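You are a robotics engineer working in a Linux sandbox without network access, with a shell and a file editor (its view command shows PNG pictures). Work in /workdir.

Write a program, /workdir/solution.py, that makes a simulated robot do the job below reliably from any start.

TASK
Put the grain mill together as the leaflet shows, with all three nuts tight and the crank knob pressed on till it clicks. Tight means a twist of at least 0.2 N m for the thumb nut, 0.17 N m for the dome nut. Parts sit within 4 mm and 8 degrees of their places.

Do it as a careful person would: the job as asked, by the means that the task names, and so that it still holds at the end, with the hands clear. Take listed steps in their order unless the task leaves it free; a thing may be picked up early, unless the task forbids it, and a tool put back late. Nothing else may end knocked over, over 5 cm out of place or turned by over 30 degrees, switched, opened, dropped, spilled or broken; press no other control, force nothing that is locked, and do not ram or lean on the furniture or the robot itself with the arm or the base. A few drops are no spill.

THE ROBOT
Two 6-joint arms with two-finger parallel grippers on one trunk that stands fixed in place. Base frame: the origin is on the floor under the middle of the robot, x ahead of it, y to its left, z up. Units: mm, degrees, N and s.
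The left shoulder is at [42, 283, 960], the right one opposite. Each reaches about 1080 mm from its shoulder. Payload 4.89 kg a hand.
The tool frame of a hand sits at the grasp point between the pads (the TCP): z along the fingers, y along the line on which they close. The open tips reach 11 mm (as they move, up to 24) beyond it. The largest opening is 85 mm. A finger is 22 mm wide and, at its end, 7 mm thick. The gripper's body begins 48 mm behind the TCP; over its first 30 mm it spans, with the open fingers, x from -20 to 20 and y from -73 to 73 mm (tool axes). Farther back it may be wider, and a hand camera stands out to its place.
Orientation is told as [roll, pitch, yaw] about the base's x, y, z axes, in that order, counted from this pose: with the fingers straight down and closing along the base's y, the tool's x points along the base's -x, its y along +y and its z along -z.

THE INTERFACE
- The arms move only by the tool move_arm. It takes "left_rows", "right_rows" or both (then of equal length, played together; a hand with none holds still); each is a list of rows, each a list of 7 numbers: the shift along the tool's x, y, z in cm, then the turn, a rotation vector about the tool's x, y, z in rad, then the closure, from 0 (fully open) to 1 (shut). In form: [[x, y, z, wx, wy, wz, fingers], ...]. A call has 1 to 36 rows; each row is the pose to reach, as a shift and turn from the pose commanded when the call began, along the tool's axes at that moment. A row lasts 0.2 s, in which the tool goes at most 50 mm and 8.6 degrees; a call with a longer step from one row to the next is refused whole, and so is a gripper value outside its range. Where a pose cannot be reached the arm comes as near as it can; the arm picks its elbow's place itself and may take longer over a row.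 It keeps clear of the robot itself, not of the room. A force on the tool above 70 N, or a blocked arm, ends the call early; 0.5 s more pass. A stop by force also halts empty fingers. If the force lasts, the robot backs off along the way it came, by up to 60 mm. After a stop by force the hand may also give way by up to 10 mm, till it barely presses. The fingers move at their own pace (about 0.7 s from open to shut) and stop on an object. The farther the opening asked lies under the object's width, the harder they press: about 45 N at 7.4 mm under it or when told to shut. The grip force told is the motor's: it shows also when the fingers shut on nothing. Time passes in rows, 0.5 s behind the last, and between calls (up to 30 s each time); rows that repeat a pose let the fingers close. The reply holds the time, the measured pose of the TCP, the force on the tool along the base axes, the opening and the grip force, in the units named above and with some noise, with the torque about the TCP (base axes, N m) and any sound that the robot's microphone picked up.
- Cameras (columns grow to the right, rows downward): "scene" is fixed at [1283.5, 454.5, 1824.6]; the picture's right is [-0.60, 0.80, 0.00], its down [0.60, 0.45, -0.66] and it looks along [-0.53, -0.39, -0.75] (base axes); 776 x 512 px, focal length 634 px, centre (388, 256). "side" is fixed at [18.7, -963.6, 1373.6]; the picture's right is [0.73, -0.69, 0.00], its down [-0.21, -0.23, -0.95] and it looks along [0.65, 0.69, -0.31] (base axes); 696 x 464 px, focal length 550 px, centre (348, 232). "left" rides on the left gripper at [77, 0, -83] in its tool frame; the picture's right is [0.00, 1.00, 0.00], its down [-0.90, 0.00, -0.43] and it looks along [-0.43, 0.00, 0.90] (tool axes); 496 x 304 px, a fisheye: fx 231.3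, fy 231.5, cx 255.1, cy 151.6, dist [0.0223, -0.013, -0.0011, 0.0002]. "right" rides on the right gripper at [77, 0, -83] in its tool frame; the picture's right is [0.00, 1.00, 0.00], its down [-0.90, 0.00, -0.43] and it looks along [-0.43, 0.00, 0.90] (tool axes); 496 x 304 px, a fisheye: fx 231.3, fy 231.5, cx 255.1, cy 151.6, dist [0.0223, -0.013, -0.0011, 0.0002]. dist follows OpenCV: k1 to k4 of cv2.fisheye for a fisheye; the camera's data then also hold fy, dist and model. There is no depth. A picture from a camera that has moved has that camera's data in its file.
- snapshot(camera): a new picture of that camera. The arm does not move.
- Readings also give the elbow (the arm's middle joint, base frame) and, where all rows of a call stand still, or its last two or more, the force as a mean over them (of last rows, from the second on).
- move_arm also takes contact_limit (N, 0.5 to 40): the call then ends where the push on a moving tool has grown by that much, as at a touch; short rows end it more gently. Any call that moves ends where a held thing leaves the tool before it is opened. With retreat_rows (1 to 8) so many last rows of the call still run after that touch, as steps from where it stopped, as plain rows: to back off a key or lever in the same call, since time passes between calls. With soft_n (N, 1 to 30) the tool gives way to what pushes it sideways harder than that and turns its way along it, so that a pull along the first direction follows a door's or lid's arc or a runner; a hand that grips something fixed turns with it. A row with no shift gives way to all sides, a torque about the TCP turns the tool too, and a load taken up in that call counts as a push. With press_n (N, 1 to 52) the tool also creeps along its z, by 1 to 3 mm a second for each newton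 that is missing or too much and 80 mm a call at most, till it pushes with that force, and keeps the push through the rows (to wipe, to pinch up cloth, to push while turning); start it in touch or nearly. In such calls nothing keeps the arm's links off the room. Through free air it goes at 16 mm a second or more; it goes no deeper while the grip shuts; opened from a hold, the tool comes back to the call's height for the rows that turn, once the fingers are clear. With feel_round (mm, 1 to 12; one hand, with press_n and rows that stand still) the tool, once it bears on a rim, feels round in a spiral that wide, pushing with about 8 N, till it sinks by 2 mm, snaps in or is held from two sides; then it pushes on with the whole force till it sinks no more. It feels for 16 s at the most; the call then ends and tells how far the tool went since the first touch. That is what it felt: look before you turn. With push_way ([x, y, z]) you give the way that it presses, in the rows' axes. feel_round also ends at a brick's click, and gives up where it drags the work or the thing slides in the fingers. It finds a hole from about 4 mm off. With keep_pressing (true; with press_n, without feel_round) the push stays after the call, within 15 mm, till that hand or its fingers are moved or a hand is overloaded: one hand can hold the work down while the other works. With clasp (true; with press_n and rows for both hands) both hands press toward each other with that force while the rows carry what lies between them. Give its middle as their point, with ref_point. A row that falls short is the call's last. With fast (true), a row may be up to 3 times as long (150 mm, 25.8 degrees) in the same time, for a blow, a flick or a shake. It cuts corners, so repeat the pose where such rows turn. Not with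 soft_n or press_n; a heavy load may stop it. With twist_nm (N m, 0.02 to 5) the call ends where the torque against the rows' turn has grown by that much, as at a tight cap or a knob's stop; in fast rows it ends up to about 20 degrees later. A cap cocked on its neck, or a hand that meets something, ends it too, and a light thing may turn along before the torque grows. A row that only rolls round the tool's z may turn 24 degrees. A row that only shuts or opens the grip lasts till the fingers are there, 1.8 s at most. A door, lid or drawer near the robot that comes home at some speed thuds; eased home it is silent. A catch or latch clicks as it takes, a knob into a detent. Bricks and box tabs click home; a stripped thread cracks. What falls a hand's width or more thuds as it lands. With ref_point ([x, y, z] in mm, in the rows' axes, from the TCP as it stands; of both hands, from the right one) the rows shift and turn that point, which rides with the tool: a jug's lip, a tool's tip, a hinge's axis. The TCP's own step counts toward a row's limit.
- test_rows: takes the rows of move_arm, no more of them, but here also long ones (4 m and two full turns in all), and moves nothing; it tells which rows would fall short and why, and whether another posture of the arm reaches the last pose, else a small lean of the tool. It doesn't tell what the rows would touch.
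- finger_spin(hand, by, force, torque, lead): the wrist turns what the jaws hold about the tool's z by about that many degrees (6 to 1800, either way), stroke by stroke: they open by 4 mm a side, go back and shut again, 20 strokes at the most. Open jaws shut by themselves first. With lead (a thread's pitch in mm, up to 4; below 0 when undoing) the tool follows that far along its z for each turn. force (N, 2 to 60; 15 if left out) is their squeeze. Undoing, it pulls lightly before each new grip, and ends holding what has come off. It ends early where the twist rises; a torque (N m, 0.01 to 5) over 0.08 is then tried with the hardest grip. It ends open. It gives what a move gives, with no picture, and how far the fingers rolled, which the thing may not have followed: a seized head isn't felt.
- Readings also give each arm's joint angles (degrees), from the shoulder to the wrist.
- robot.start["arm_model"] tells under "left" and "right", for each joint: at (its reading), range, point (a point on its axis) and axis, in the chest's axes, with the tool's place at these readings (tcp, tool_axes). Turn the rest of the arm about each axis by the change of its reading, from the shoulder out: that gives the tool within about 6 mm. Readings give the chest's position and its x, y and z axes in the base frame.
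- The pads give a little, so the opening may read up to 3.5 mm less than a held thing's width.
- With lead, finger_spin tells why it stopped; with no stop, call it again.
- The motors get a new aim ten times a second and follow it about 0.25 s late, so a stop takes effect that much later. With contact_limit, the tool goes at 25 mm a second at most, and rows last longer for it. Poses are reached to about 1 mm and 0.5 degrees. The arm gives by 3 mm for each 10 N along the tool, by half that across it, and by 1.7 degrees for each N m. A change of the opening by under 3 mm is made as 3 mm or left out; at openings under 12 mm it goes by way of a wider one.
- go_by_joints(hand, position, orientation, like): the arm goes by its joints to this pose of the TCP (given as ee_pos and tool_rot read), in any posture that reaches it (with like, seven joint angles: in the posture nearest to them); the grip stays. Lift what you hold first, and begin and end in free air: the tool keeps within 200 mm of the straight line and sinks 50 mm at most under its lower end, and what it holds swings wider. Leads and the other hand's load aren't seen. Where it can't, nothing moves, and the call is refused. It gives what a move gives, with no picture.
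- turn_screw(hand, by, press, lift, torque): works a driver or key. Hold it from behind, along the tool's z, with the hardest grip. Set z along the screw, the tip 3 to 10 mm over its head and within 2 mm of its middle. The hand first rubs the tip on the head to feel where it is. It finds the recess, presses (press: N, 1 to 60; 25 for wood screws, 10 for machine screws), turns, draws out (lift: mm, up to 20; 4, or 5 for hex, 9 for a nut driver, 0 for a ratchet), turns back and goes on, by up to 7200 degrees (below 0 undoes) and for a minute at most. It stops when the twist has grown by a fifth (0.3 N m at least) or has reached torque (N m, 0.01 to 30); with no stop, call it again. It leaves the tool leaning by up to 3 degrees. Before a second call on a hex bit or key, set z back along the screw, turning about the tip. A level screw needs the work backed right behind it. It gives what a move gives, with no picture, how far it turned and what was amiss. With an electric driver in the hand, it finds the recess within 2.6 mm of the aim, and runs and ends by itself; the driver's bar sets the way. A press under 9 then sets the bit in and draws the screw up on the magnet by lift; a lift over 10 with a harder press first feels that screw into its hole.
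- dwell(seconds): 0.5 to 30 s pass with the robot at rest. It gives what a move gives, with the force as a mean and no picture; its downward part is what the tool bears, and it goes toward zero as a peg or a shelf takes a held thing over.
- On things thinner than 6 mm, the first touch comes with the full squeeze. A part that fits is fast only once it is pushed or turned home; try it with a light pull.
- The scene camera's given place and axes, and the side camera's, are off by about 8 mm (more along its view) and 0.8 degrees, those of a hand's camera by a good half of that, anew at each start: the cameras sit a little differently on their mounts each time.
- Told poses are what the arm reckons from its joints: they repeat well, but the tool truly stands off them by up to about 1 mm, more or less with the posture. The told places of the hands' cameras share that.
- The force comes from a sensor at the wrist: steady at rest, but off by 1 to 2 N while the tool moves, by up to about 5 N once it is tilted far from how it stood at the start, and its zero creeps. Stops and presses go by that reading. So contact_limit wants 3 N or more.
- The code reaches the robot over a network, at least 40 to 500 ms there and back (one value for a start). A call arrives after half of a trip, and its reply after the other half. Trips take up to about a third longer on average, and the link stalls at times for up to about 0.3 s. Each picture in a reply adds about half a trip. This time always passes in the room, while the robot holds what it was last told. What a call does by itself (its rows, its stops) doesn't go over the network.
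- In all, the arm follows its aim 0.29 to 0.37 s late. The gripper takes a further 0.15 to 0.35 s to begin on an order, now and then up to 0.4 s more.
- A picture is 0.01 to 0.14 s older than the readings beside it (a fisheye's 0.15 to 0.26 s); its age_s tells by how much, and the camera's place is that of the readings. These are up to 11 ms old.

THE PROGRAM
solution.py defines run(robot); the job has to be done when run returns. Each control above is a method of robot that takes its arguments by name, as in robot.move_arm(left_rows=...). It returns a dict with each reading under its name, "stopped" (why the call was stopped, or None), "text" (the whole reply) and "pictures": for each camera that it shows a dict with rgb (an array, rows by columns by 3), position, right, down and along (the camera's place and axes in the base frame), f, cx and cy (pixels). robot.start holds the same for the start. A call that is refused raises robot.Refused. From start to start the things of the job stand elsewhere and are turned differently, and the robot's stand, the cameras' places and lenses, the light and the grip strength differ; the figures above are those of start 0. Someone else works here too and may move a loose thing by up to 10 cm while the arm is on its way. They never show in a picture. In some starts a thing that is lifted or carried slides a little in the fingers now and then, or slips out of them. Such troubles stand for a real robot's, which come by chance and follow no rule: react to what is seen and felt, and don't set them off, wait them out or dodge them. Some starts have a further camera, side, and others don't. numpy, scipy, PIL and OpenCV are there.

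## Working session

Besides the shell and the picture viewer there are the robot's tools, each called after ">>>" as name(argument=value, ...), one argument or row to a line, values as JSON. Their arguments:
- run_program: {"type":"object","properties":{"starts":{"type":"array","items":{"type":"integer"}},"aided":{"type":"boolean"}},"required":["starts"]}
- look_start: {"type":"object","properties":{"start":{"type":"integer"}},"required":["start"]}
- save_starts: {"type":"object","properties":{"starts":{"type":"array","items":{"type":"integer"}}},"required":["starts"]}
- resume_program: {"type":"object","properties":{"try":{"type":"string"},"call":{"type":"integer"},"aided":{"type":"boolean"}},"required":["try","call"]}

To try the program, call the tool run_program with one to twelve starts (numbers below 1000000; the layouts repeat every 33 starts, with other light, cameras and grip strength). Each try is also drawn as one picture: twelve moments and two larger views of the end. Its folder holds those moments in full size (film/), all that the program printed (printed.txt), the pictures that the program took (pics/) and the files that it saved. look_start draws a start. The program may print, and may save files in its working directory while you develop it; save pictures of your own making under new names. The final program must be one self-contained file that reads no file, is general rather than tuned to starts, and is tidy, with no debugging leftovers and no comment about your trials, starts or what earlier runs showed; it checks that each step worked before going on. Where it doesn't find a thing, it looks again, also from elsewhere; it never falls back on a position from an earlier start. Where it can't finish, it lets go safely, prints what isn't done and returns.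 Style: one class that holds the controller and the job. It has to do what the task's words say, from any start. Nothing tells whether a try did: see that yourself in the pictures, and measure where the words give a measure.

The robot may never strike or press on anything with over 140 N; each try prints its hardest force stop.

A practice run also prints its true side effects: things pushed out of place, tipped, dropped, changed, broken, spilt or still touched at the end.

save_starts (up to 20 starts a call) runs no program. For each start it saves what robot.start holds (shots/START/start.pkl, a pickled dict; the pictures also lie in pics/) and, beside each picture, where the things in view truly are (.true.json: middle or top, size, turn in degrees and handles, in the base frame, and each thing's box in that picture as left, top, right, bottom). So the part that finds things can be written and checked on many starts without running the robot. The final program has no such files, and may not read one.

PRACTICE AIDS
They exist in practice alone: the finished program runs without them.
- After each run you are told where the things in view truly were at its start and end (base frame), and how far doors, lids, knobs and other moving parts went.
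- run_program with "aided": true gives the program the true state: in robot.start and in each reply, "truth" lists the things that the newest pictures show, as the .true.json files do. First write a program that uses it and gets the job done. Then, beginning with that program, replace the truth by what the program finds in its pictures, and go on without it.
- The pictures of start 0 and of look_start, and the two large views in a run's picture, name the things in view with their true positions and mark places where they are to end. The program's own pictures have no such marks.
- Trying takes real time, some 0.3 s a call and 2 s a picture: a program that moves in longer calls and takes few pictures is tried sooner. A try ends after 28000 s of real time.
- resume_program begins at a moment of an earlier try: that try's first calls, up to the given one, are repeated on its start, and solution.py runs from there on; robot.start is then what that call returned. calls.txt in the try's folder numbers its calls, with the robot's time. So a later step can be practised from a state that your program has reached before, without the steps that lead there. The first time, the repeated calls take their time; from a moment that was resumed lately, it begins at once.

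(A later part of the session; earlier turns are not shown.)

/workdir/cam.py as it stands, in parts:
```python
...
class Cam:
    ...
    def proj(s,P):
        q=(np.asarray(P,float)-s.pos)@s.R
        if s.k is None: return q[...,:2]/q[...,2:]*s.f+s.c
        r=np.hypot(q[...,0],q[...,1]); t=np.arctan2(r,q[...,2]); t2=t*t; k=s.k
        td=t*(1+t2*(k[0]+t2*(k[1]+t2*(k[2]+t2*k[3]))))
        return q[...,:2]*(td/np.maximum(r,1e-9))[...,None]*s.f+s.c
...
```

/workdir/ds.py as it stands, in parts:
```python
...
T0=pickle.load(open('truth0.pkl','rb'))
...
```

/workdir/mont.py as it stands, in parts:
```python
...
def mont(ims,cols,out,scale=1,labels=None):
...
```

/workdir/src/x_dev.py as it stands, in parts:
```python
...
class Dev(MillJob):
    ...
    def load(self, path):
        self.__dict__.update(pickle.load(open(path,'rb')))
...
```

```bash
cd /workdir; cat src/x_dev.py src/y_exp.py; cat cam.py calib.py ds.py vw.py base.py
```

```text
# ======================= DEV ONLY =======================
import pickle, time, os
TRUTH_NAMES = {'mill body':'body','mill spring':'spring','mill spindle':'spindle','stone casing':'casing','grain hopper':'hopper','mill bridge':'bridge','bronze bushing':'bushing','nylon collar':'collar','mill crank':'crank','flour tray':'tray'}
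def r1(v,d=1): return np.round(np.asarray(v,float),d).tolist()
class Dev(MillJob):
    calls=0; log=[]; verbose=0; cut=34
    def command(self, control, **a):
        s=super().command(control, **a); self.calls+=1
        self.trace.append((self.calls,control,{k:v for k,v in a.items() if 'rows' not in k},{k:v for k,v in self.state.items() if k not in('pictures','truth')}))
        return s
    trace=[]
    def snap(self, cam, name=''):
        r=self.robot.snapshot(camera=cam); self.calls+=1
        if cam in SIDE: r['ee']=self.pose(cam); r['opening']=self.opening(cam)
        self.log.append((name,r)); return r
    def truth(self, r=None):
        r=r or self.snap('scene'); out={}
        for t in r['truth'] if isinstance(r['truth'],list) else r['truth']['things']:
            n=TRUTH_NAMES.get(t['name'],t['name'])
            if n=='thumb nut': n='second thumb nut' if 'first thumb nut' in out else 'first thumb nut'
            out[n]=t
        return out
    def use_truth(self, T, names=None):
        for n,t in T.items():
            if n in self.parts and (names is None or n in names):
                p=self.parts[n]; p.pose=(vec(t['centre'][0],t['centre'][1],t['foot_top_z'][0]),rot_z(t['yaw']))
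    def tell(self, hand, what=''):
        h=self.held[hand]; s=self.state
        where=compose(self.pose(hand),h.pose)[0]-self.parts['body'].pose[0] if h else self.pose(hand)[0]
        print(f"#{self.calls} t{s['time_s']:.0f} {what}",r1(where),'F',r1(s[hand+'_force']),'M',r1(s[hand+'_moment'],2),'op',s[hand+'_opening'],s[hand+'_grasp_force'],(s['stopped'] or '')[:self.cut].replace('stopped in row','STOP').replace(' hand): the force on the tool',''), self.extra())
    def extra(self):
        return ' | '.join(l for l in self.state['text'].split('\n') if not any(l.startswith(k) for k in('time','left','right','chest','stopped')))[:300]
    def show(self, name, T=None):
        T=T or self.truth(); t=T.get(name); b=self.parts['body'].pose[0]
        print('  truth',name,t and (r1(vec(*t['centre'])-b,0),r1(vec(*t['foot_top_z'])-915,0),t['yaw'],t['tilt']))
    def save(self, name):
        pickle.dump({k:v for k,v in self.__dict__.items() if k not in('robot','state')},open(f'state_{name}.pkl','wb')); print('  cp',name,self.calls)
    def load(self, path):
        self.__dict__.update(pickle.load(open(path,'rb')))
    def dump(self):
        pickle.dump(self.log,open('log.pkl','wb')); pickle.dump(self.trace,open('trace.pkl','wb'))
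    def seat(self, z, x=0, yaw=0):
        return compose(self.parts['body'].pose,(vec(x,0,z),rot_z(yaw)))
    def xpick(self, part, seats, hands=tuple(SIDE), rise=30):
        t=time.process_time(); plan=self.plan_grip(part,seats,hands,rise); hand=plan.hand
        print(part.name,hand,'lean',plan.grip.lean,'score',round(plan.score,1),'cpu',round(time.process_time()-t,1))
        self.park(OTHER[hand])
        self.closure[hand]=max(0,1-(part.kind.width+part.kind.play)/FULL_OPENING)
        self.travel({hand:raised(plan.take,45)}); self.settle(hand,raised(plan.take,45))
        if self.glide({hand:plan.take},10,contact_limit=10): self.tell(hand,'touch')
        tool=self.pose(hand)
        self.set_jaws(hand,0)
        p,R=compose(inverse(tool),plan.start); q,Q=compose(inverse(plan.take),plan.start); p[1]=q[1]
        self.held[hand]=Record(part=part,pose=(p,Q)); self.spin=yaw_of(plan.start[1])-yaw_of(part.pose[1])
        print('   op',self.opening(hand),self.state[hand+'_grasp_force'])
        return hand,plan
    def over(self,hand,goal,h):
        return raised(compose(goal,inverse(self.held[hand].pose)),h)
    def xrelease(self,hand,play=None):
        hold=self.held[hand]; hold.part.pose=compose(self.pose(hand),hold.pose)
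        self.set_jaws(hand,min(FULL_OPENING,hold.part.kind.width+(play or hold.part.kind.play))); self.held[hand]=None

    def known_fixtures(self,start):
        T=pickle.load(open('/workdir/truth0.pkl','rb'))[start%33]
        c=[t['centre'] for t in T if t['name']=='mill bridge'][0]
        sh=np.round((vec(c[0],c[1])-[750,-163])/50)*50
        self.fixtures=[block(sh+[735,330],MAT,(130,250)),block(sh+[755,-255],MAT,(100,112))]
        self.fixtures+=[block(sh+[749.5,-583]+d*vec(.995,-.096),915+260*min(d+10,170)/170,(10,216),-5.5,1) for d in range(10,190,20)]
        self.fixtures+=[block(sh+[740+x,-192],933,(5,45),0,.5) for x in(-33,38)]+[block(sh+[826,-220],965,radius=13)]
    def xinsert(self,name,hand,goal,entry,play=None,rise=25):
        j=self
        s=j.glide({hand:j.over(hand,goal,entry-10)},1.2,contact_limit=5)
        if s and entry>20:
            j.tell(hand,'enter')
            j.command('move_arm',**{hand+'_rows':[[0]*6+[1]]*3},press_n=8,feel_round=4,push_way=list(j.pose(hand)[1].T@-UP)); j.track_aim(hand); j.tell(hand,'feel'); s=None
        if not s and entry>40: s=j.glide({hand:j.over(hand,goal,15)},5,contact_limit=6)
        if not s: s=j.glide({hand:j.over(hand,goal,-12)},1.5,contact_limit=5)
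        j.tell(hand,'seat')
        j.snap(hand,name+' seated')
        j.xrelease(hand,play); j.shift(hand,rise*UP); j.show(name,j.truth(j.snap(hand,name+' done')))
        j.save(name.split()[0]+'_done')
    def xstep(self,name,z,entry,rise,x=0,play=None):
        j=self; part=j.parts[name]
        hand,plan=j.xpick(part,[j.seat(z,x)],rise=rise); goal=plan.goal
        j.travel({hand:j.over(hand,goal,entry+6)}); j.settle(hand,j.over(hand,goal,entry+6))
        j.snap(hand,name+' over'); j.goal=goal; j.hand=hand; j.save(name.split()[0])
        j.xinsert(name,hand,goal,entry,play)
    def resume(self,run,name,calls):
        import glob
        self.load(glob.glob(f'/workdir/runs/{run}*')[0]+f'/state_{name}.pkl'); self.calls=calls
        self.kinds_fresh()
    def kinds_fresh(self):
        for n,p in self.parts.items(): p.kind=KINDS[PART_KINDS[n]]
    def roll(self,h,a,step=20,hold=1,d=(0,0,0),**kw):
        n=max(1,int(np.ceil(abs(a)/step)))
        rows=[list(vec(*d)*k/n/10)+[0,0,np.radians(a)*k/n,self.closure[h]] for k in range(1,n+1)]
        s=self.command('move_arm',**{h+'_rows':rows+[rows[-1]]*hold},**kw); self.track_aim(h); return s
    def rep(self,h,w='',cut=110):
        s=self.state; print(w,'q7',s[h+'_joint angles'][-1],'z',round(s[h+'_ee_pos'][2]-915,1),'F',r1(s[h+'_force']),'Mz',s[h+'_moment'][2],'op',s[h+'_opening'],s[h+'_grasp_force'],(s['stopped'] or '')[:cut].replace('stopped in row','STOP'),self.extra())
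    def nuts(self,h):
        T=self.truth(self.snap(h)); print('   nuts',[(t['yaw'],t['foot_top_z'][0]-915) for n,t in T.items() if 'nut' in n and t['centre'][2]>1000],[(n,T[n]['yaw'],T[n]['centre'][:2]) for n in('body','crank') if n in T and T[n]['centre'][2]>1000])
    def q7(self,h): return self.state[h+'_joint angles'][-1]
    def strokes(self,h,width,n=12,pitch=1.25,tw=.12):
        j=self; op,cl=1-(width+9)/85.3,1-(width-3)/85.3
        F0=j.force(h)
        for k in range(n):
            back=-160-j.q7(h); nb=int(np.ceil(abs(back)/23))
            rows=[[0]*6+[op]]+[[0,0,0,0,0,np.radians(back)*i/nb,op] for i in range(1,nb+1)]
            rows+=[rows[-1],rows[-1][:6]+[cl]]
            j.command('move_arm',**{h+'_rows':rows}); j.closure[h]=cl
            Fg=j.force(h)
            s=j.roll(h,320,22,0,d=(0,0,pitch*320/360),twist_nm=tw)
            print('  st',k,j.state['time_s'],r1(Fg),r1(j.force(h)),j.state[h+'_moment'][2],j.opening(h),j.state[h+'_grasp_force'],round(j.q7(h)),round(j.pose(h)[0][2]-915,1),(s or '')[:18])
            if s: return
    def xlook(self,h,tgt,d,dist,name,up=(0,0,1)):
        CAMR=np.array([[0,1,0],[-.9029,0,-.4299],[-.4299,0,.9029]]).T
        d=unit(vec(*d)); best=None
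        for sgn in(1,-1):
            r=unit(np.cross(d,up))*sgn; R=np.array([r,np.cross(d,r),d]).T@CAMR.T; u,_,vt=np.linalg.svd(R); R=u@vt
            g=(vec(*tgt)-d*dist-R@vec(77,0,-83),R); m=reach_margin(h,g)
            if m>5 and (best is None or slant(R@DOWN)<slant(best[1]@DOWN)): best=g
        self.travel({h:best},rest=3); return self.snap(h,name)
def run(robot):
    j=Dev(robot)
    try:
        T=j.truth(robot.start); j.use_truth(T); st=0 if abs(T['body']['yaw'])<10 else 2; j.known_fixtures(st); j.fixtures.pop()
        body=j.parts['body']; target=vec(705,-35,915) if st==0 else vec(620,65,915)
        for stage in range(2):
            c,R=body.pose; yaw=yaw_of(R); left=wrap(-90-yaw)
            if abs(left)<8: break
            sgn=np.sign(left); spin=left if abs(left)<105 else sgn*90
            mid=rot_z(yaw+spin/2); x=POST*np.sign(mid[1,0])
            end=target if spin==left else c
            t=np.linspace(0,1,12); way=(c+np.outer(t,end-c),rot_z(yaw+spin*t)); grips={}; paths={}
            for h,s in SIDE.items():
                G=rot_z(s*115+180)@rot_y(-40)@DOWN
                pts=carried(way,vec(s*x,0,172)[None])[:,0]-G[:,2]*(tip_reach(8)-12)
                paths[h]=(pts,np.array([G]*12)); print(h,reach_margin(h,raised(paths[h],30)).min().round())
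                j.closure[h]=1-32/85.3
            j.travel({h:(p[0][0]-40*p[1][0][:,2]+15*UP,p[1][0]) for h,p in paths.items()})
            s=j.glide({h:(p[0][0],p[1][0]) for h,p in paths.items()},8,contact_limit=8); print(s,[round(j.miss(h,(p[0][0],p[1][0])),1) for h,p in paths.items()])
            for h in SIDE: j.closure[h]=1
            j.command('move_arm',left_rows=[[0]*6+[1]]*2,right_rows=[[0]*6+[1]]*2)
            for h in SIDE: j.rep(h,'grip')
            s=j.glide({h:raised(j.aim[h],35) for h in SIDE},8)
            for h in SIDE: j.rep(h,'up')
            j.show('body')
            s=j.play(j.paced({h:(p[0]+35*UP,p[1],8) for h,p in paths.items()},1)); print(s); j.show('body')
            j.glide({h:raised((p[0][-1],p[1][0]),-6) for h,p in paths.items()},2.5,contact_limit=3)
            for h in SIDE: j.rep(h,'down',30); j.closure[h]=1-32/85.3
            j.command('move_arm',**{h+'_rows':[[0]*6+[j.closure[h]]]*2 for h in SIDE})
            j.glide({h:(j.aim[h][0]-40*j.aim[h][1][:,2]+15*UP,j.aim[h][1]) for h in SIDE})
            j.use_truth(j.truth(),['body']); print(body.pose[0],yaw_of(body.pose[1]))
        j.travel(PARKED)
    finally: j.dump()
import numpy as np, cv2
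class Cam:
    def __init__(s,p,pos=None,R=None):
        s.rgb=p.get('rgb'); s.pos=np.array(p['position'],float) if pos is None else pos
        if R is None:
            R=np.array([p['right'],p['down'],p['along']],float).T
            u,_,vt=np.linalg.svd(R); R=u@vt
        s.R=R; s.f=np.array([p['f'],p.get('fy',p['f'])]); s.c=np.array([p['cx'],p['cy']])
        s.k=np.array(p['dist']) if p.get('model')=='fisheye' else None
    def proj(s,P):
        q=(np.asarray(P,float)-s.pos)@s.R
        if s.k is None: return q[...,:2]/q[...,2:]*s.f+s.c
        r=np.hypot(q[...,0],q[...,1]); t=np.arctan2(r,q[...,2]); t2=t*t; k=s.k
        td=t*(1+t2*(k[0]+t2*(k[1]+t2*(k[2]+t2*k[3]))))
        return q[...,:2]*(td/np.maximum(r,1e-9))[...,None]*s.f+s.c
    def rayc(s,uv):
        m=(np.asarray(uv,float)-s.c)/s.f
        if s.k is None:
            d=np.concatenate([m,np.ones(m.shape[:-1]+(1,))],-1); return d/np.linalg.norm(d,axis=-1,keepdims=True)
        td=np.linalg.norm(m,axis=-1); t=td.copy(); k=s.k
        for _ in range(8):
            t2=t*t; t=td/(1+t2*(k[0]+t2*(k[1]+t2*(k[2]+t2*k[3]))))
        return np.concatenate([m*(np.sin(t)/np.maximum(td,1e-9))[...,None],np.cos(t)[...,None]],-1)
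    def ray(s,uv): return s.rayc(uv)@s.R.T
    def hit(s,uv,z):
        d=s.ray(uv); return s.pos+d*((z-s.pos[2])/d[...,2])[...,None]
    def view(s,tgt,half,n=400,up=(0,0,1)):
        "pinhole view centred on tgt, +-half mm at the target's distance"
        tgt=np.array(tgt,float); a=tgt-s.pos; a/=np.linalg.norm(a)
        r=np.cross(a,up); r/=np.linalg.norm(r); d=np.cross(a,r)
        g=np.linspace(-half,half,n); P=tgt+g[None,:,None]*r+g[:,None,None]*d
        uv=s.proj(P).astype(np.float32)
        return cv2.remap(s.rgb,uv[...,0],uv[...,1],cv2.INTER_CUBIC)
def tri(cams,uvs):
    A=np.zeros((3,3)); b=np.zeros(3)
    for c,u in zip(cams,uvs):
        d=c.ray(u); M=np.eye(3)-np.outer(d,d); A+=M; b+=M@c.pos
    return np.linalg.solve(A,b)
import numpy as np, cv2
from cam import Cam
from base import CAMP,CAMR
from scipy.spatial.transform import Rotation as Rot
def fingermask():
    m=np.full((304,496),255,np.uint8)
    cv2.fillPoly(m,[np.array([(135,172),(190,172),(200,225),(200,280),(310,280),(310,225),(318,172),(374,172),(412,225),(470,250),(496,304),(0,304),(40,250),(98,225)])],0)
    yy,xx=np.mgrid[:304,:496]; m[np.hypot(xx-252,yy-151)>238]=0
    return m
FM=fingermask()
def corrected(p,x):
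    c=Cam(p); return Cam(p,c.pos+c.R@x[:3],c.R@Rot.from_rotvec(x[3:6]/1000).as_matrix())
def toolcam(p,x): return Cam(p,CAMP+CAMR@x[:3],CAMR@Rot.from_rotvec(x[3:6]/1000).as_matrix())
PADY,PADZ=46.7,-26.5
def padmarks(pics,x):
    c=toolcam(pics[0],x); g=np.median([p['rgb'].mean(2) for p in pics],0).astype(np.float32)
    out=[]; s=.2
    z,y=np.meshgrid(np.arange(-44,24,s),np.arange(28,68,s),indexing='ij')
    t=np.zeros((160,45),np.float32); t[15:,10:35]=1
    for sg in(-1,1):
        Q=np.stack([11+0*y,sg*y,z],-1); uv=c.proj(Q).astype(np.float32)
        im=cv2.remap(g,uv[...,0],uv[...,1],cv2.INTER_CUBIC)
        m=cv2.matchTemplate(im,t,cv2.TM_CCOEFF_NORMED); i,j=np.unravel_index(m.argmax(),m.shape); i+=15; j+=22
        def half(pr,k,step):
            lo=pr[k+step*8:k+step*25:step].min() if k+step*25>=0 else pr[:k].min(); hi=pr[k]; mid=(lo+hi)/2
            while pr[k+step]>mid: k+=step
            return k+step*(pr[k]-mid)/(pr[k]-pr[k+step])
        for di in(25,110):
            pr=im[i+di-15:i+di+15].mean(0); yc=(half(pr,j,1)+half(pr,j,-1))/2
            out.append((1,sg*PADY,c.rayc(c.proj([11,sg*(28+yc*s),-44+(i+di)*s]))))
        pr=im[:,j-4:j+5].mean(1); zc=half(pr,i+10,-1)
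        out.append((2,PADZ,c.rayc(c.proj([11,sg*(28+j*s),-44+zc*s]))))
    return out
def padres(marks,x):
    o=CAMP+CAMR@x[:3]; Q=CAMR@Rot.from_rotvec(x[3:6]/1000).as_matrix(); e=[]
    for ax,val,d in marks:
        d=Q@d; e.append((o+d*(11-o[0])/d[0])[ax]-val)
    return np.array(e)
def calibrate(pics,Z=915.,verbose=False,wpad=5,wz=1):
    x=np.zeros(7); S=1.0
    gx,gy=np.meshgrid(np.arange(480,1100,S),np.arange(-600,900,S),indexing='ij')
    marks=padmarks(pics,x)
    prior=np.diag([1/3,1/3,1/6]+[1/8]*3+[wz])**2
    def jac(f,x):
        e=f(x); return e,np.array([(f(x+np.eye(7)[k]*.1)-e)*10 for k in range(7)]).T
    for _ in range(2):
        e,J=jac(lambda x:padres(marks,x)*wpad,x); x=x-np.linalg.solve(J.T@J+prior,J.T@e+prior@x)
    marks=padmarks(pics,x)
    for it,rad in enumerate((9,3)):
        G=np.stack([gx,gy,np.full_like(gx,Z+x[6])],-1)
        cams=[corrected(p,x) for p in pics]; maps=[]
        for c in cams:
            uv=c.proj(G).astype(np.float32)
            g=np.sqrt(c.rgb.astype(np.float32).mean(2))
            im=cv2.remap(g,uv[...,0],uv[...,1],cv2.INTER_CUBIC); ok=cv2.remap(FM,uv[...,0],uv[...,1],cv2.INTER_NEAREST)>0
            d=G-c.pos; ok&=(np.hypot(d[...,0],d[...,1])<1.3*-d[...,2])
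            im=cv2.GaussianBlur(im,(0,0),1.0)-cv2.GaussianBlur(im,(0,0),4)
            maps.append((im,cv2.erode(ok.astype(np.uint8),np.ones((29,29)))>0))
        M=[]; h=12
        for i in range(len(cams)):
            for j in range(i):
                if np.linalg.norm(cams[i].pos-cams[j].pos)<60: continue
                (a,ma),(b,mb)=maps[i],maps[j]; both=ma&mb
                for u,v in np.argwhere(both[32:-32:16,32:-32:16])*16+32:
                    t=a[u-h:u+h+1,v-h:v+h+1]
                    s=cv2.matchTemplate(b[u-h-rad:u+h+rad+1,v-h-rad:v+h+rad+1],t,cv2.TM_CCOEFF_NORMED)
                    k,l=np.unravel_index(s.argmax(),s.shape)
                    if s[k,l]<0.75 or min(k,l)==0 or max(k,l)==2*rad: continue
                    cu=2*s[k,l]-s[k-1,l]-s[k+1,l]; cv=2*s[k,l]-s[k,l-1]-s[k,l+1]
                    if min(cu,cv)<0.04: continue
                    off=np.array([k-rad+(s[k+1,l]-s[k-1,l])/2/cu,l-rad+(s[k,l+1]-s[k,l-1])/2/cv,0])*S
                    M.append((i,j,cams[i].rayc(cams[i].proj(G[u,v])),cams[j].rayc(cams[j].proj(G[u,v]+off))))
        told=[Cam(p) for p in pics]; P=np.array([c.pos for c in told]); Rs=np.array([c.R for c in told])
        I=np.array([m[0] for m in M]); J=np.array([m[1] for m in M]); A=np.array([m[2] for m in M]); B=np.array([m[3] for m in M])
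        pair=I*100+J; cnt=np.array([(pair==k).sum() for k in pair])
        def res(x):
            Q=Rot.from_rotvec(x[3:6]/1000).as_matrix()
            def hit(I,A):
                o=P[I]+Rs[I]@x[:3]; d=np.einsum('nij,nj->ni',Rs[I],A@Q.T); return o+d*((Z+x[6]-o[:,2])/d[:,2])[:,None]
            return (hit(I,A)-hit(J,B))[:,:2].ravel()
        for fs in (4,2,1,1,1,1):
            e,Jm=jac(res,x); w=np.repeat(np.minimum(1,25/cnt)/(1+(e.reshape(-1,2)**2).sum(1)/fs**2)**2,2)
            ep,Jp=jac(lambda x:padres(marks,x)*wpad,x)
            x=x-np.linalg.solve(Jm.T@(Jm*w[:,None])+Jp.T@Jp+prior,Jm.T@(e*w)+Jp.T@ep+prior@x)
        e=res(x).reshape(-1,2); n=np.linalg.norm(e,axis=1)
        if verbose and it==1:
            print(len(M),np.round(x,2),'med',np.round(np.median(n),2),'inl',(n<1).sum(),'pads',np.round(padres(marks,x),2))
            if verbose>1:
                for k in np.unique(pair):
                    m=(pair==k)&(n<2.5)
                    if m.sum()>8: print('   ',k,m.sum(),np.round(np.median(e[m],0),2),np.round(e[m].std(0),2))
    return x
import pickle,glob,numpy as np
from cam import *; from mont import *
T0=pickle.load(open('truth0.pkl','rb'))
def load(run): return pickle.load(open(f'runs/{run}/log.pkl','rb'))
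def best(L,P,k=2):
    "views that show P closest, clear of the fingers"
    out=[]
    for n,r in L:
        c=Cam(pic(r)); u=c.proj(P); d=np.linalg.norm(c.pos-P)
        if 40<u[0]<456 and 20<u[1]<(260 if 200<u[0]<310 else 175): out.append((d,len(out),c))
    return [c for d,_,c in sorted(out)[:k]]
from base import CAMP,CAMR
def epic(r):
    h=list(r['pictures'])[0]; p=dict(pic(r)); R=Cam(p).R@CAMR.T
    ee=r['ee'][h] if isinstance(r['ee'],dict) else r['ee']
    p['position']=ee[0]+R@CAMP
    return p
def plane(c,o,u,v,ur,vr,s=.25,gain=1.,st=10):
    a,b=np.meshgrid(np.arange(*ur,s),np.arange(vr[1],vr[0],-s))
    uv=c.proj(np.array(o)+a[...,None]*np.array(u)+b[...,None]*np.array(v)).astype(np.float32)
    im=cv2.remap(c.rgb,uv[...,0],uv[...,1],cv2.INTER_CUBIC)[...,::-1]
    im=np.ascontiguousarray((255*(im/255.)**(1/gain)).astype(np.uint8))
    for x in range(int(np.ceil(ur[0]/st))*st,ur[1],st):
        for y in range(int(np.ceil(vr[0]/st))*st,vr[1],st):
            cv2.circle(im,(int(round((x-ur[0])/s)),int(round((vr[1]-y)/s))),1,(0,255,0) if x and y else (0,0,255),-1)
    return im
def side(c,o,ur,vr,s=.25,gain=1.,st=10):
    d=np.array(o,float)-c.pos; u=np.cross(d,[0,0,1]); u/=np.linalg.norm(u)
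    return plane(c,o,u,[0,0,1],ur,vr,s,gain,st)
def hcat(o):
    h=max(i.shape[0] for i in o); return np.hstack([np.pad(i,((0,h-i.shape[0]),(0,2),(0,0))) for i in o])
def vcat(o):
    w=max(i.shape[1] for i in o); return np.vstack([np.pad(i,((0,2),(0,w-i.shape[1]),(0,0))) for i in o])
import sys,glob
from ds import *
def L(run): return load(glob.glob(f'runs/{run}*')[0][5:])
if __name__=='__main__':
    ims=[];labs=[]
    for a in sys.argv[2:]:
        run,pat=a.split(':')
        for n,r in L(run):
            if any(p in n for p in pat.split(',')): ims.append(bgr(pic(r))[:,40:456] if pic(r)['rgb'].shape[1]==496 else cv2.resize(bgr(pic(r)),(416,304))); labs.append(n)
    mont(ims[:12],int(sys.argv[1]),'v.png',1,labs)
import numpy as np, cv2, pickle, json
from scipy.spatial.transform import Rotation as Rot
R0=np.diag([-1.,1,-1])
def rpy(r,p,y): return Rot.from_euler('xyz',[r,p,y],degrees=True).as_matrix()@R0
def rv(v): return Rot.from_rotvec(v).as_matrix()
def logR(R): return Rot.from_matrix(R).as_rotvec()
class Ctl:
    verbose=False
    def __init__(s,robot):
        s.r=robot; s.last=robot.start; s.log=[]
        s.cmd={h:s.meas(h) for h in('left','right')}
        s.g={h:float(np.clip(1-s.last[h+'_opening']/85,0,1)) for h in('left','right')}
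    def meas(s,h): return np.array(s.last[h+'_ee_pos'],float), rpy(*s.last[h+'_tool_rot'])
    def rows(s,h,p,R,g,v=45,w=8,hold=0):
        p0,Ra=s.cmd[h]
        d=Ra.T@(np.array(p,float)-p0); wv=logR(Ra.T@R)
        n=max(1,int(np.ceil(np.linalg.norm(d)/v)),int(np.ceil(np.degrees(np.linalg.norm(wv))/w)))
        rows=[list(d*k/n/10)+list(wv*k/n)+[g] for k in range(1,n+1)]
        return rows+[rows[-1]]*hold
    def move(s,h,p=None,R=None,g=None,v=45,w=8,hold=0,**kw):
        p=s.cmd[h][0] if p is None else np.array(p,float); R=s.cmd[h][1] if R is None else R
        g=s.g[h] if g is None else g
        rows=s.rows(h,p,R,g,v,w,hold)
        s.last=s.r.move_arm(**{h+'_rows':[[float(a) for a in r] for r in rows]},**kw)
        s.g[h]=g
        s.cmd[h]=(p,R) if not s.last['stopped'] and not kw else s.meas(h)
        m=s.meas(h)
        if s.verbose or s.last['stopped'] or np.linalg.norm(m[0]-p)>3: print(h,'t',s.last['time_s'],'cmd',np.round(p,1),'err',np.round(m[0]-p,1),np.round(np.degrees(logR(m[1]@R.T)),1),'F',s.last[h+'_force'],'M',s.last[h+'_moment'],'op',s.last[h+'_opening'],s.last[h+'_grasp_force'],s.last['stopped'],list(s.last.get('pictures',{})))
        return s.last
    def snap(s,c,name):
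        r=s.r.snapshot(camera=c); s.log.append((name,r)); return r
    def save(s,f='log.pkl'): pickle.dump(s.log,open(f,'wb'))
CAMP=np.array([77,0,-83.]); CAMR=np.array([[0,1,0],[-.9029,0,-.4299],[-.4299,0,.9029]]).T
def lookpose(tgt,d,dist,up):
    d=np.array(d,float); d/=np.linalg.norm(d); r=np.cross(d,up); r/=np.linalg.norm(r); dn=np.cross(d,r)
    R=np.array([r,dn,d]).T@CAMR.T
    u,_,vt=np.linalg.svd(R); R=u@vt
    return np.array(tgt)-d*dist-R@CAMP,R
def torpy(R): return [float(a) for a in Rot.from_matrix(R@R0.T).as_euler('xyz',degrees=True)]
def both(c,L,Rr,hold=0,v=48,w=8.4):
    out={}
    n=max(len(c.rows(h,*t,c.g[h],v,w)) for h,t in(('left',L),('right',Rr)))
    for h,(p,R) in(('left',L),('right',Rr)):
        p0,Ra=c.cmd[h]; d=Ra.T@(np.array(p,float)-p0); wv=logR(Ra.T@R)
        rows=[[float(a) for a in list(d*k/n/10)+list(wv*k/n)+[c.g[h]]] for k in range(1,n+1)]
        out[h+'_rows']=rows+[rows[-1]]*hold; c.cmd[h]=(np.array(p,float),R)
    c.last=c.r.move_arm(**out)
    e=[np.linalg.norm(c.meas(h)[0]-c.cmd[h][0]) for h in('left','right')]
    if max(e)>2 or c.last['stopped']:
        print('short',e,c.last['stopped'],c.last['text'][-200:]); c.cmd={h:c.meas(h) for h in('left','right')}
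```

View /workdir/start0/pics/000_scene.png

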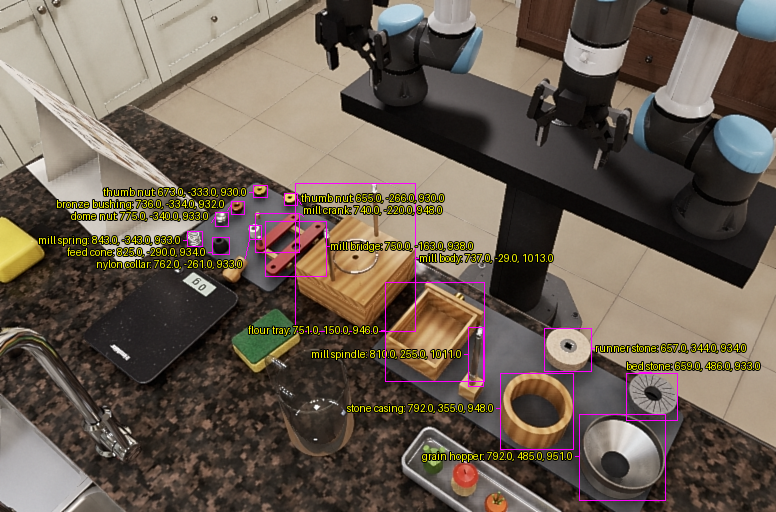

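```bash
cd /workdir; ls runs; cat exp4.py | head -80; ls runs/007_start0 runs/007_start0/pics | head -60
```

```text
004_start0
005_start0
006_start1
006_start11
006_start12
006_start18
006_start2
006_start32
007_start0
007_start15
007_start2
007_start32
008_start9
009_start9
010_start9
011_start9
012_start9
013_start9
014_start9
015_start9
016_start9
017_start9
018_start9
019_start9
020_start9
021_start9
022_start9
023_start0
023_start2
def run(robot):
    c=Ctl(robot); T={}
    def note(r):
        for t in r.get('truth',[]): T[t['name']]=t
    def snap(h,n):
        r=c.snap(h,n); r['ee']={k:c.meas(k) for k in('left','right')}; r['open']={k:c.last[k+'_opening'] for k in('left','right')}; r['joints']={k:c.last[k+'_joint angles'] for k in('left','right')}; note(r)
    note(robot.start)
    for L,Rr in ((((620,250,1150),(0,0,0)),((620,-250,1150),(0,0,0))),
                 (((700,450,1150),(0,15,-75)),((740,-120,1150),(0,15,-75))),
                 (((760,480,1150),(0,25,0)),((780,-100,1150),(0,25,0))),
                 (((700,450,1150),(0,15,75)),((740,-120,1150),(0,15,75))),
                 (((700,450,1250),(0,10,0)),((740,-120,1250),(0,10,0)))):
        both(c,(L[0],rpy(*L[1])),(Rr[0],rpy(*Rr[1])),hold=3)
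        snap('left','survey'); snap('right','survey')
    b=np.array(T['mill bridge']['centre']); s=np.array(T['mill spindle']['centre'])
    both(c,([s[0]-120,s[1]+250,1150],rpy(0,0,0)),([b[0]-100,b[1]-100,1150],rpy(0,0,0)))
    for (a1,b1,y1),(a2,b2,y2) in (((-60,300,0),(-60,-130,0)),((30,300,0),(60,-110,0)),((30,300,80),(60,-110,80)),((30,300,-80),(60,-110,-80))):
        both(c,([s[0]+a1,s[1]+b1,1020],rpy(0,0,y1)),([b[0]+a2,b[1]+b2,1000],rpy(0,0,y2)),hold=3)
        snap('left','close'); snap('right','close')
    both(c,([s[0]-120,s[1]+250,1180],rpy(0,0,0)),([b[0]-100,b[1]-100,1180],rpy(0,0,0)))
    if abs(T['mill body']['centre'][0]-737)<2 and abs(T['mill body']['yaw']-1)<2:
        H=np.array([620,130,1230.])
        c.move('left',H,rpy(0,0,0))
        c.move('right',*lookpose(H+[0,0,70],[0,1,0],260,[-1,0,0]),hold=3); snap('right','grip')
        c.move('left',H,rpy(0,0,90),hold=3); snap('right','grip')
        for g in(1-47/85,1-24/85,1): c.move('left',g=g,hold=5); snap('right','grip'); snap('left','gripown')
        c.move('right',*lookpose(H+[0,0,-20],[0,1,0],190,[-1,0,0]),hold=3)
        for name,off,z,yaw,g0 in (('bed stone',0,941,0,0),('runner stone',0,942,0,0),('mill spindle',0,1085,0,.6),('stone casing',45,978,0,.6),('grain hopper',53,996,0,.75),('flour tray',46,965,0,.6)):
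            q=np.array(T[name]['centre']); q[1]+=off; q[2]=z
            c.move('left',[q[0],q[1],1240],rpy(0,0,yaw),g=g0)
            c.move('left',q+[0,0,50],hold=2); snap('left',name+' pre'); f0=robot.dwell(seconds=0.5)['left_force']
            q=np.array(T[name]['centre']); q[1]+=off; q[2]=z
            c.move('left',q+[0,0,50]); c.move('left',q,v=12)
            c.move('left',g=1,hold=3)
            c.move('left',[q[0],q[1],1240],hold=2); f1=robot.dwell(seconds=0.5)
            print(name,f1['left_opening'],np.round(np.array(f1['left_force'])-f0,1),f1['left_moment'])
            snap('left',name+' own')
            if name=='mill spindle':
                c.move('left',H+[0,0,120],rpy(0,0,0),hold=3); snap('right',name)
                c.move('left',H+[0,0,120],rpy(0,0,45),hold=3); snap('right',name)
                c.move('left',H+[0,0,40],rpy(0,0,0),hold=3); snap('right',name)
            else:
                o=np.array([0,2*off*1.1,0])
                c.move('left',H+o,rpy(0,0,0),hold=3); snap('right',name)
                c.move('left',H+o+[0,0,10],rpy(-45,0,0),hold=3); snap('right',name)
            c.move('left',[q[0],q[1],1240],rpy(0,0,yaw))
            c.move('left',q+[0,0,50]);c.move('left',q+[0,0,.5],v=8)
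            c.move('left',g=g0,hold=3)
            c.move('left',[q[0],q[1],1240])
        c.move('left',[560,400,1240])
        c.move('right',[560,-300,1240],rpy(0,0,0))
        for tgt,d,dist in (([737,-104,960],[0,1,-0.55],200),([737,-29,985],[0,.3,-1],240),([675,-30,1100],[0.6,0.6,-0.6],130),([690,-300,930],[1,0,-0.55],160)):
            p,R=lookpose(tgt,d,dist,[0,0,-1] if d[2]>-0.9 else [0,-1,0])
            c.move('right',[p[0],p[1],1180],R); c.move('right',p,R,hold=3); snap('right','body'); c.move('right',[p[0],p[1],1180],R)
    c.save()
runs/007_start0:
calls.txt
film
film.png
log.pkl
pics
printed.txt
solution.py

runs/007_start0/pics:
000_left.json
000_left.png
000_right.json
000_right.png
000_scene.json
000_scene.png
000_side.json
000_side.png
002_left.json
002_left.png
003_right.json
003_right.png
006_left.json
006_left.png
007_right.json
007_right.png
009_left.json
009_left.png
010_right.json
010_right.png
012_left.json
012_left.png
013_right.json
013_right.png
016_left.json
016_left.png
017_right.json
017_right.png
021_left.json
021_left.png
022_right.json
022_right.png
024_left.json
024_left.png
025_right.json
025_right.png
028_left.json
028_left.png
029_right.json
029_right.png
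032_left.json
032_left.png
033_right.json
033_right.png
038_right.json
038_right.png
041_right.json
041_right.png
043_right.json
043_right.png
```

```bash
cd /workdir; cat mont.py; python3 vw.py 4 007_start2:survey; python3 - <<'E'
import pickle
T=pickle.load(open('truth0.pkl','rb'))
for t in T[2]: print(t)
E
```

```text
import sys,pickle,cv2,numpy as np
def mont(ims,cols,out,scale=1,labels=None):
    h=max(i.shape[0] for i in ims); w=max(i.shape[1] for i in ims)
    o=[]
    for k,i in enumerate(ims):
        t=np.zeros((h,w,3),np.uint8); t[:i.shape[0],:i.shape[1]]=i if i.ndim==3 else i[...,None]
        t=cv2.resize(t,None,fx=scale,fy=scale,interpolation=cv2.INTER_CUBIC)
        if labels: cv2.putText(t,str(labels[k]),(3,14),0,0.5,(0,255,255),1)
        o.append(t)
    while len(o)%cols: o.append(np.zeros_like(o[0]))
    cv2.imwrite(out,np.vstack([np.hstack(o[k:k+cols]) for k in range(0,len(o),cols)]))
def pic(r): return list(r['pictures'].values())[0]
def bgr(p): return np.ascontiguousarray(p['rgb'][...,::-1])
{'name': 'mill body', 'centre': [677.0, 61.0, 1013.0], 'size': [150.0, 150.0, 197.0], 'yaw': 86.0, 'tilt': 0, 'foot_top_z': [915.0, 1112.0], 'box': [73, 158, 195, 272]}
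{'name': 'bed stone', 'centre': [572.0, 586.0, 933.0], 'size': [70.0, 70.0, 20.0], 'yaw': 44.0, 'tilt': 13, 'foot_top_z': [912.0, 954.0], 'box': [398, 128, 430, 166]}
{'name': 'mill spring', 'centre': [773.0, -144.0, 927.0], 'size': [24.0, 24.0, 20.0], 'yaw': -91.0, 'tilt': 90, 'foot_top_z': [912.0, 941.0], 'box': [88, 214, 99, 227]}
{'name': 'runner stone', 'centre': [749.0, 236.0, 934.0], 'size': [70.0, 70.0, 22.0], 'yaw': -103.0, 'tilt': 0, 'foot_top_z': [923.0, 945.0], 'box': [221, 211, 256, 241]}
{'name': 'mill spindle', 'centre': [736.0, 363.0, 1011.0], 'size': [11.0, 11.0, 177.0], 'yaw': -90.0, 'tilt': 0, 'foot_top_z': [923.0, 1100.0], 'box': [296, 225, 324, 293]}
{'name': 'feed cone', 'centre': [725.0, -190.0, 934.0], 'size': [30.0, 30.0, 22.0], 'yaw': -90.0, 'tilt': 0, 'foot_top_z': [923.0, 945.0], 'box': [67, 198, 80, 213]}
{'name': 'stone casing', 'centre': [639.0, 415.0, 948.0], 'size': [100.0, 100.0, 50.0], 'yaw': -81.0, 'tilt': 0, 'foot_top_z': [923.0, 973.0], 'box': [305, 154, 366, 216]}
{'name': 'grain hopper', 'centre': [716.0, 593.0, 951.0], 'size': [108.0, 108.0, 57.0], 'yaw': -90.0, 'tilt': 0, 'foot_top_z': [923.0, 980.0], 'box': [376, 184, 431, 241]}
{'name': 'mill bridge', 'centre': [650.0, -63.0, 938.0], 'size': [150.0, 26.0, 10.0], 'yaw': 0.0, 'tilt': 0, 'foot_top_z': [933.0, 943.0], 'box': [84, 152, 109, 213]}
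{'name': 'bronze bushing', 'centre': [675.0, -231.0, 932.0], 'size': [24.0, 24.0, 19.0], 'yaw': -137.0, 'tilt': 0, 'foot_top_z': [923.0, 942.0], 'box': [50, 183, 60, 195]}
{'name': 'nylon collar', 'centre': [625.0, -240.0, 933.0], 'size': [20.0, 20.0, 20.0], 'yaw': -90.0, 'tilt': 0, 'foot_top_z': [923.0, 942.0], 'box': [42, 165, 52, 176]}
{'name': 'mill crank', 'centre': [640.0, -120.0, 948.0], 'size': [112.0, 22.0, 30.0], 'yaw': 0.0, 'tilt': 0, 'foot_top_z': [933.0, 963.0], 'box': [68, 156, 91, 205]}
{'name': 'flour tray', 'centre': [619.0, 255.0, 946.0], 'size': [112.0, 153.0, 46.0], 'yaw': 12.0, 'tilt': 0, 'foot_top_z': [923.0, 969.0], 'box': [203, 136, 296, 214]}
{'name': 'thumb nut', 'centre': [540.0, -168.0, 924.0], 'size': [26.0, 26.0, 15.0], 'yaw': 48.0, 'tilt': 14, 'foot_top_z': [912.0, 936.0], 'box': [50, 130, 60, 143]}
{'name': 'thumb nut', 'centre': [575.0, -242.0, 930.0], 'size': [26.0, 26.0, 15.0], 'yaw': -90.0, 'tilt': 0, 'foot_top_z': [923.0, 938.0], 'box': [35, 146, 44, 158]}
{'name': 'dome nut', 'centre': [748.0, -247.0, 933.0], 'size': [24.0, 24.0, 21.0], 'yaw': -59.0, 'tilt': 0, 'foot_top_z': [923.0, 944.0], 'box': [57, 204, 68, 217]}
```

View /workdir/v.png

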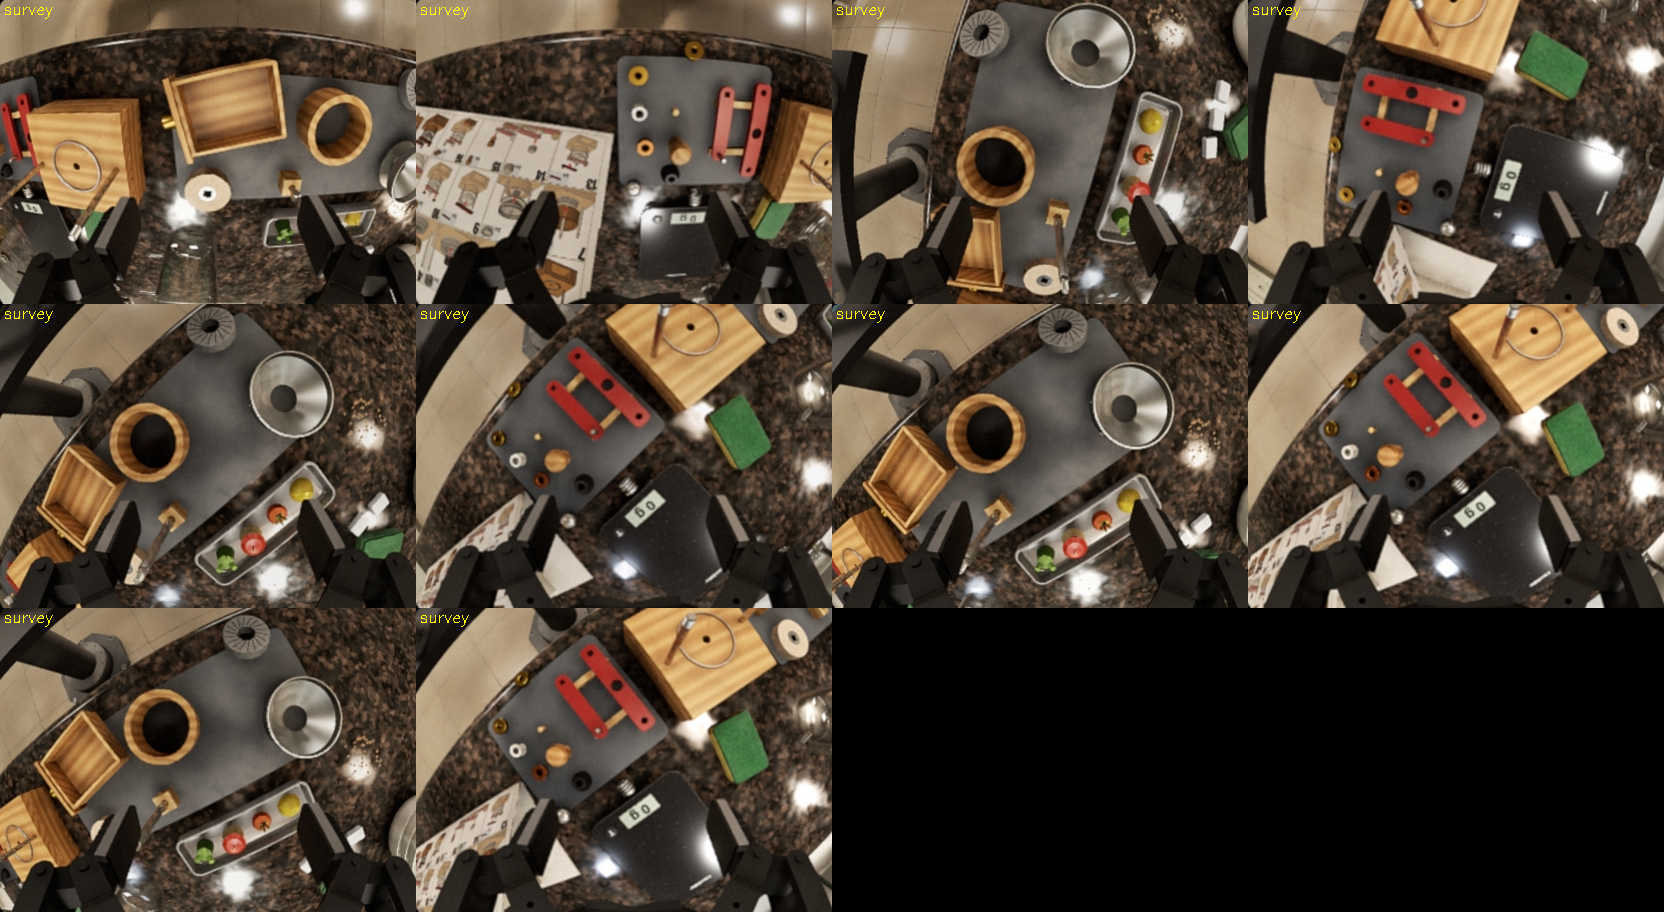

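```bash
cd /workdir; cat > t.py <<'E'
from ds import *
ims=[];labs=[]
for st in (0,1,3,5,12,18,21,29):
    s=pickle.load(open(f'shots/{st}/start.pkl','rb')); c=Cam(s['pictures']['scene'])
    b=[t['centre'] for t in T0[st] if t['name']=='mill bridge'][0]
    y,x=np.meshgrid(np.arange(-520,300,2.)+b[1],np.arange(-190,400,2.)+b[0])
    uv=c.proj(np.stack([x,y,0*x+925],-1)).astype(np.float32)
    ims.append(cv2.remap(c.rgb,uv[...,0],uv[...,1],cv2.INTER_CUBIC)[...,::-1]); labs.append(st)
mont(ims,4,'v.png',1,labs)
for st in range(33):
    d={t['name']:t for t in T0[st]}
    print(st,*[(n[5:9],d[n]['centre'][:2],d[n]['yaw']) for n in('mill bridge','mill spindle','mill body')],(np.array(d['mill spindle']['centre'])-d['mill bridge']['centre'])[:2])
E
python3 t.py | sed 's/\.0//g'
```

```text
0 ('brid', [750, -163], 0) ('spin', [810, 255], -90) ('body', [737, -29], 1) [ 60. 418.]
1 ('brid', [700, -213], 0) ('spin', [760, 214], -94) ('body', [657, -74], 3) [ 60. 427.]
2 ('brid', [650, -63], 0) ('spin', [736, 363], -90) ('body', [677, 61], 86) [ 86. 426.]
3 ('brid', [640, -51], 4) ('spin', [710, 377], -90) ('body', [662, 91], -90) [ 70. 428.]
4 ('brid', [700, -213], 0) ('spin', [758, 210], -92) ('body', [683, -75], -78) [ 58. 423.]
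5 ('brid', [650, -163], 0) ('spin', [710, 255], -90) ('body', [685, -23], 1) [ 60. 418.]
6 ('brid', [750, -263], 0) ('spin', [810, 155], -90) ('body', [752, -122], -88) [ 60. 418.]
7 ('brid', [650, -163], 0) ('spin', [722, 243], -95) ('body', [645, -32], -92) [ 72. 406.]
8 ('brid', [750, -113], 0) ('spin', [842, 325], -90) ('body', [725, 23], -85) [ 92. 438.]
9 ('brid', [700, -213], 0) ('spin', [772, 197], -92) ('body', [669, -82], -93) [ 72. 410.]
10 ('brid', [700, -163], 0) ('spin', [760, 247], -94) ('body', [728, -34], -90) [ 60. 410.]
11 ('brid', [700, -213], 0) ('spin', [767, 205], -89) ('body', [709, -85], -95) [ 67. 418.]
12 ('brid', [650, -213], 0) ('spin', [710, 205], -90) ('body', [649, -80], -170) [ 60. 418.]
13 ('brid', [750, -113], 0) ('spin', [810, 305], -90) ('body', [722, 27], -77) [ 60. 418.]
14 ('brid', [650, -113], 0) ('spin', [710, 305], -90) ('body', [671, 31], -87) [ 60. 418.]
15 ('brid', [650, -263], 0) ('spin', [710, 155], -90) ('body', [654, -135], -78) [ 60. 418.]
16 ('brid', [700, -163], 0) ('spin', [779, 260], -88) ('body', [705, -26], -96) [ 79. 423.]
17 ('brid', [657, -198], 0) ('spin', [710, 205], -90) ('body', [630, -72], 85) [ 53. 403.]
18 ('brid', [650, -163], 0) ('spin', [710, 253], -91) ('body', [664, -24], -95) [ 60. 416.]
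19 ('brid', [650, -213], 0) ('spin', [710, 205], -90) ('body', [641, -94], 90) [ 60. 418.]
20 ('brid', [650, -113], 0) ('spin', [707, 331], -91) ('body', [649, 31], -82) [ 57. 444.]
21 ('brid', [700, -213], 0) ('spin', [760, 205], -90) ('body', [673, -62], -89) [ 60. 418.]
22 ('brid', [650, -63], 0) ('spin', [706, 344], -92) ('body', [618, 54], -92) [ 56. 407.]
23 ('brid', [650, -163], 0) ('spin', [716, 252], -88) ('body', [636, -34], -88) [ 66. 415.]
24 ('brid', [643, -205], -1) ('spin', [713, 223], -91) ('body', [661, -66], -80) [ 70. 428.]
25 ('brid', [706, -157], -1) ('spin', [760, 255], -90) ('body', [673, -24], -93) [ 54. 412.]
26 ('brid', [650, -163], 0) ('spin', [710, 255], -90) ('body', [669, -30], -80) [ 60. 418.]
27 ('brid', [713, -205], -2) ('spin', [760, 205], -90) ('body', [692, -74], -97) [ 47. 410.]
28 ('brid', [750, -113], 0) ('spin', [819, 308], -92) ('body', [776, 17], 170) [ 69. 421.]
29 ('brid', [650, -213], 0) ('spin', [700, 218], -91) ('body', [659, -83], -81) [ 50. 431.]
30 ('brid', [750, -163], 0) ('spin', [814, 259], -91) ('body', [732, -34], -90) [ 64. 422.]
31 ('brid', [650, -113], 0) ('spin', [710, 305], -90) ('body', [650, 29], -95) [ 60. 418.]
32 ('brid', [650, -163], 0) ('spin', [710, 252], -90) ('body', [632, -39], -90) [ 60. 415.]
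```

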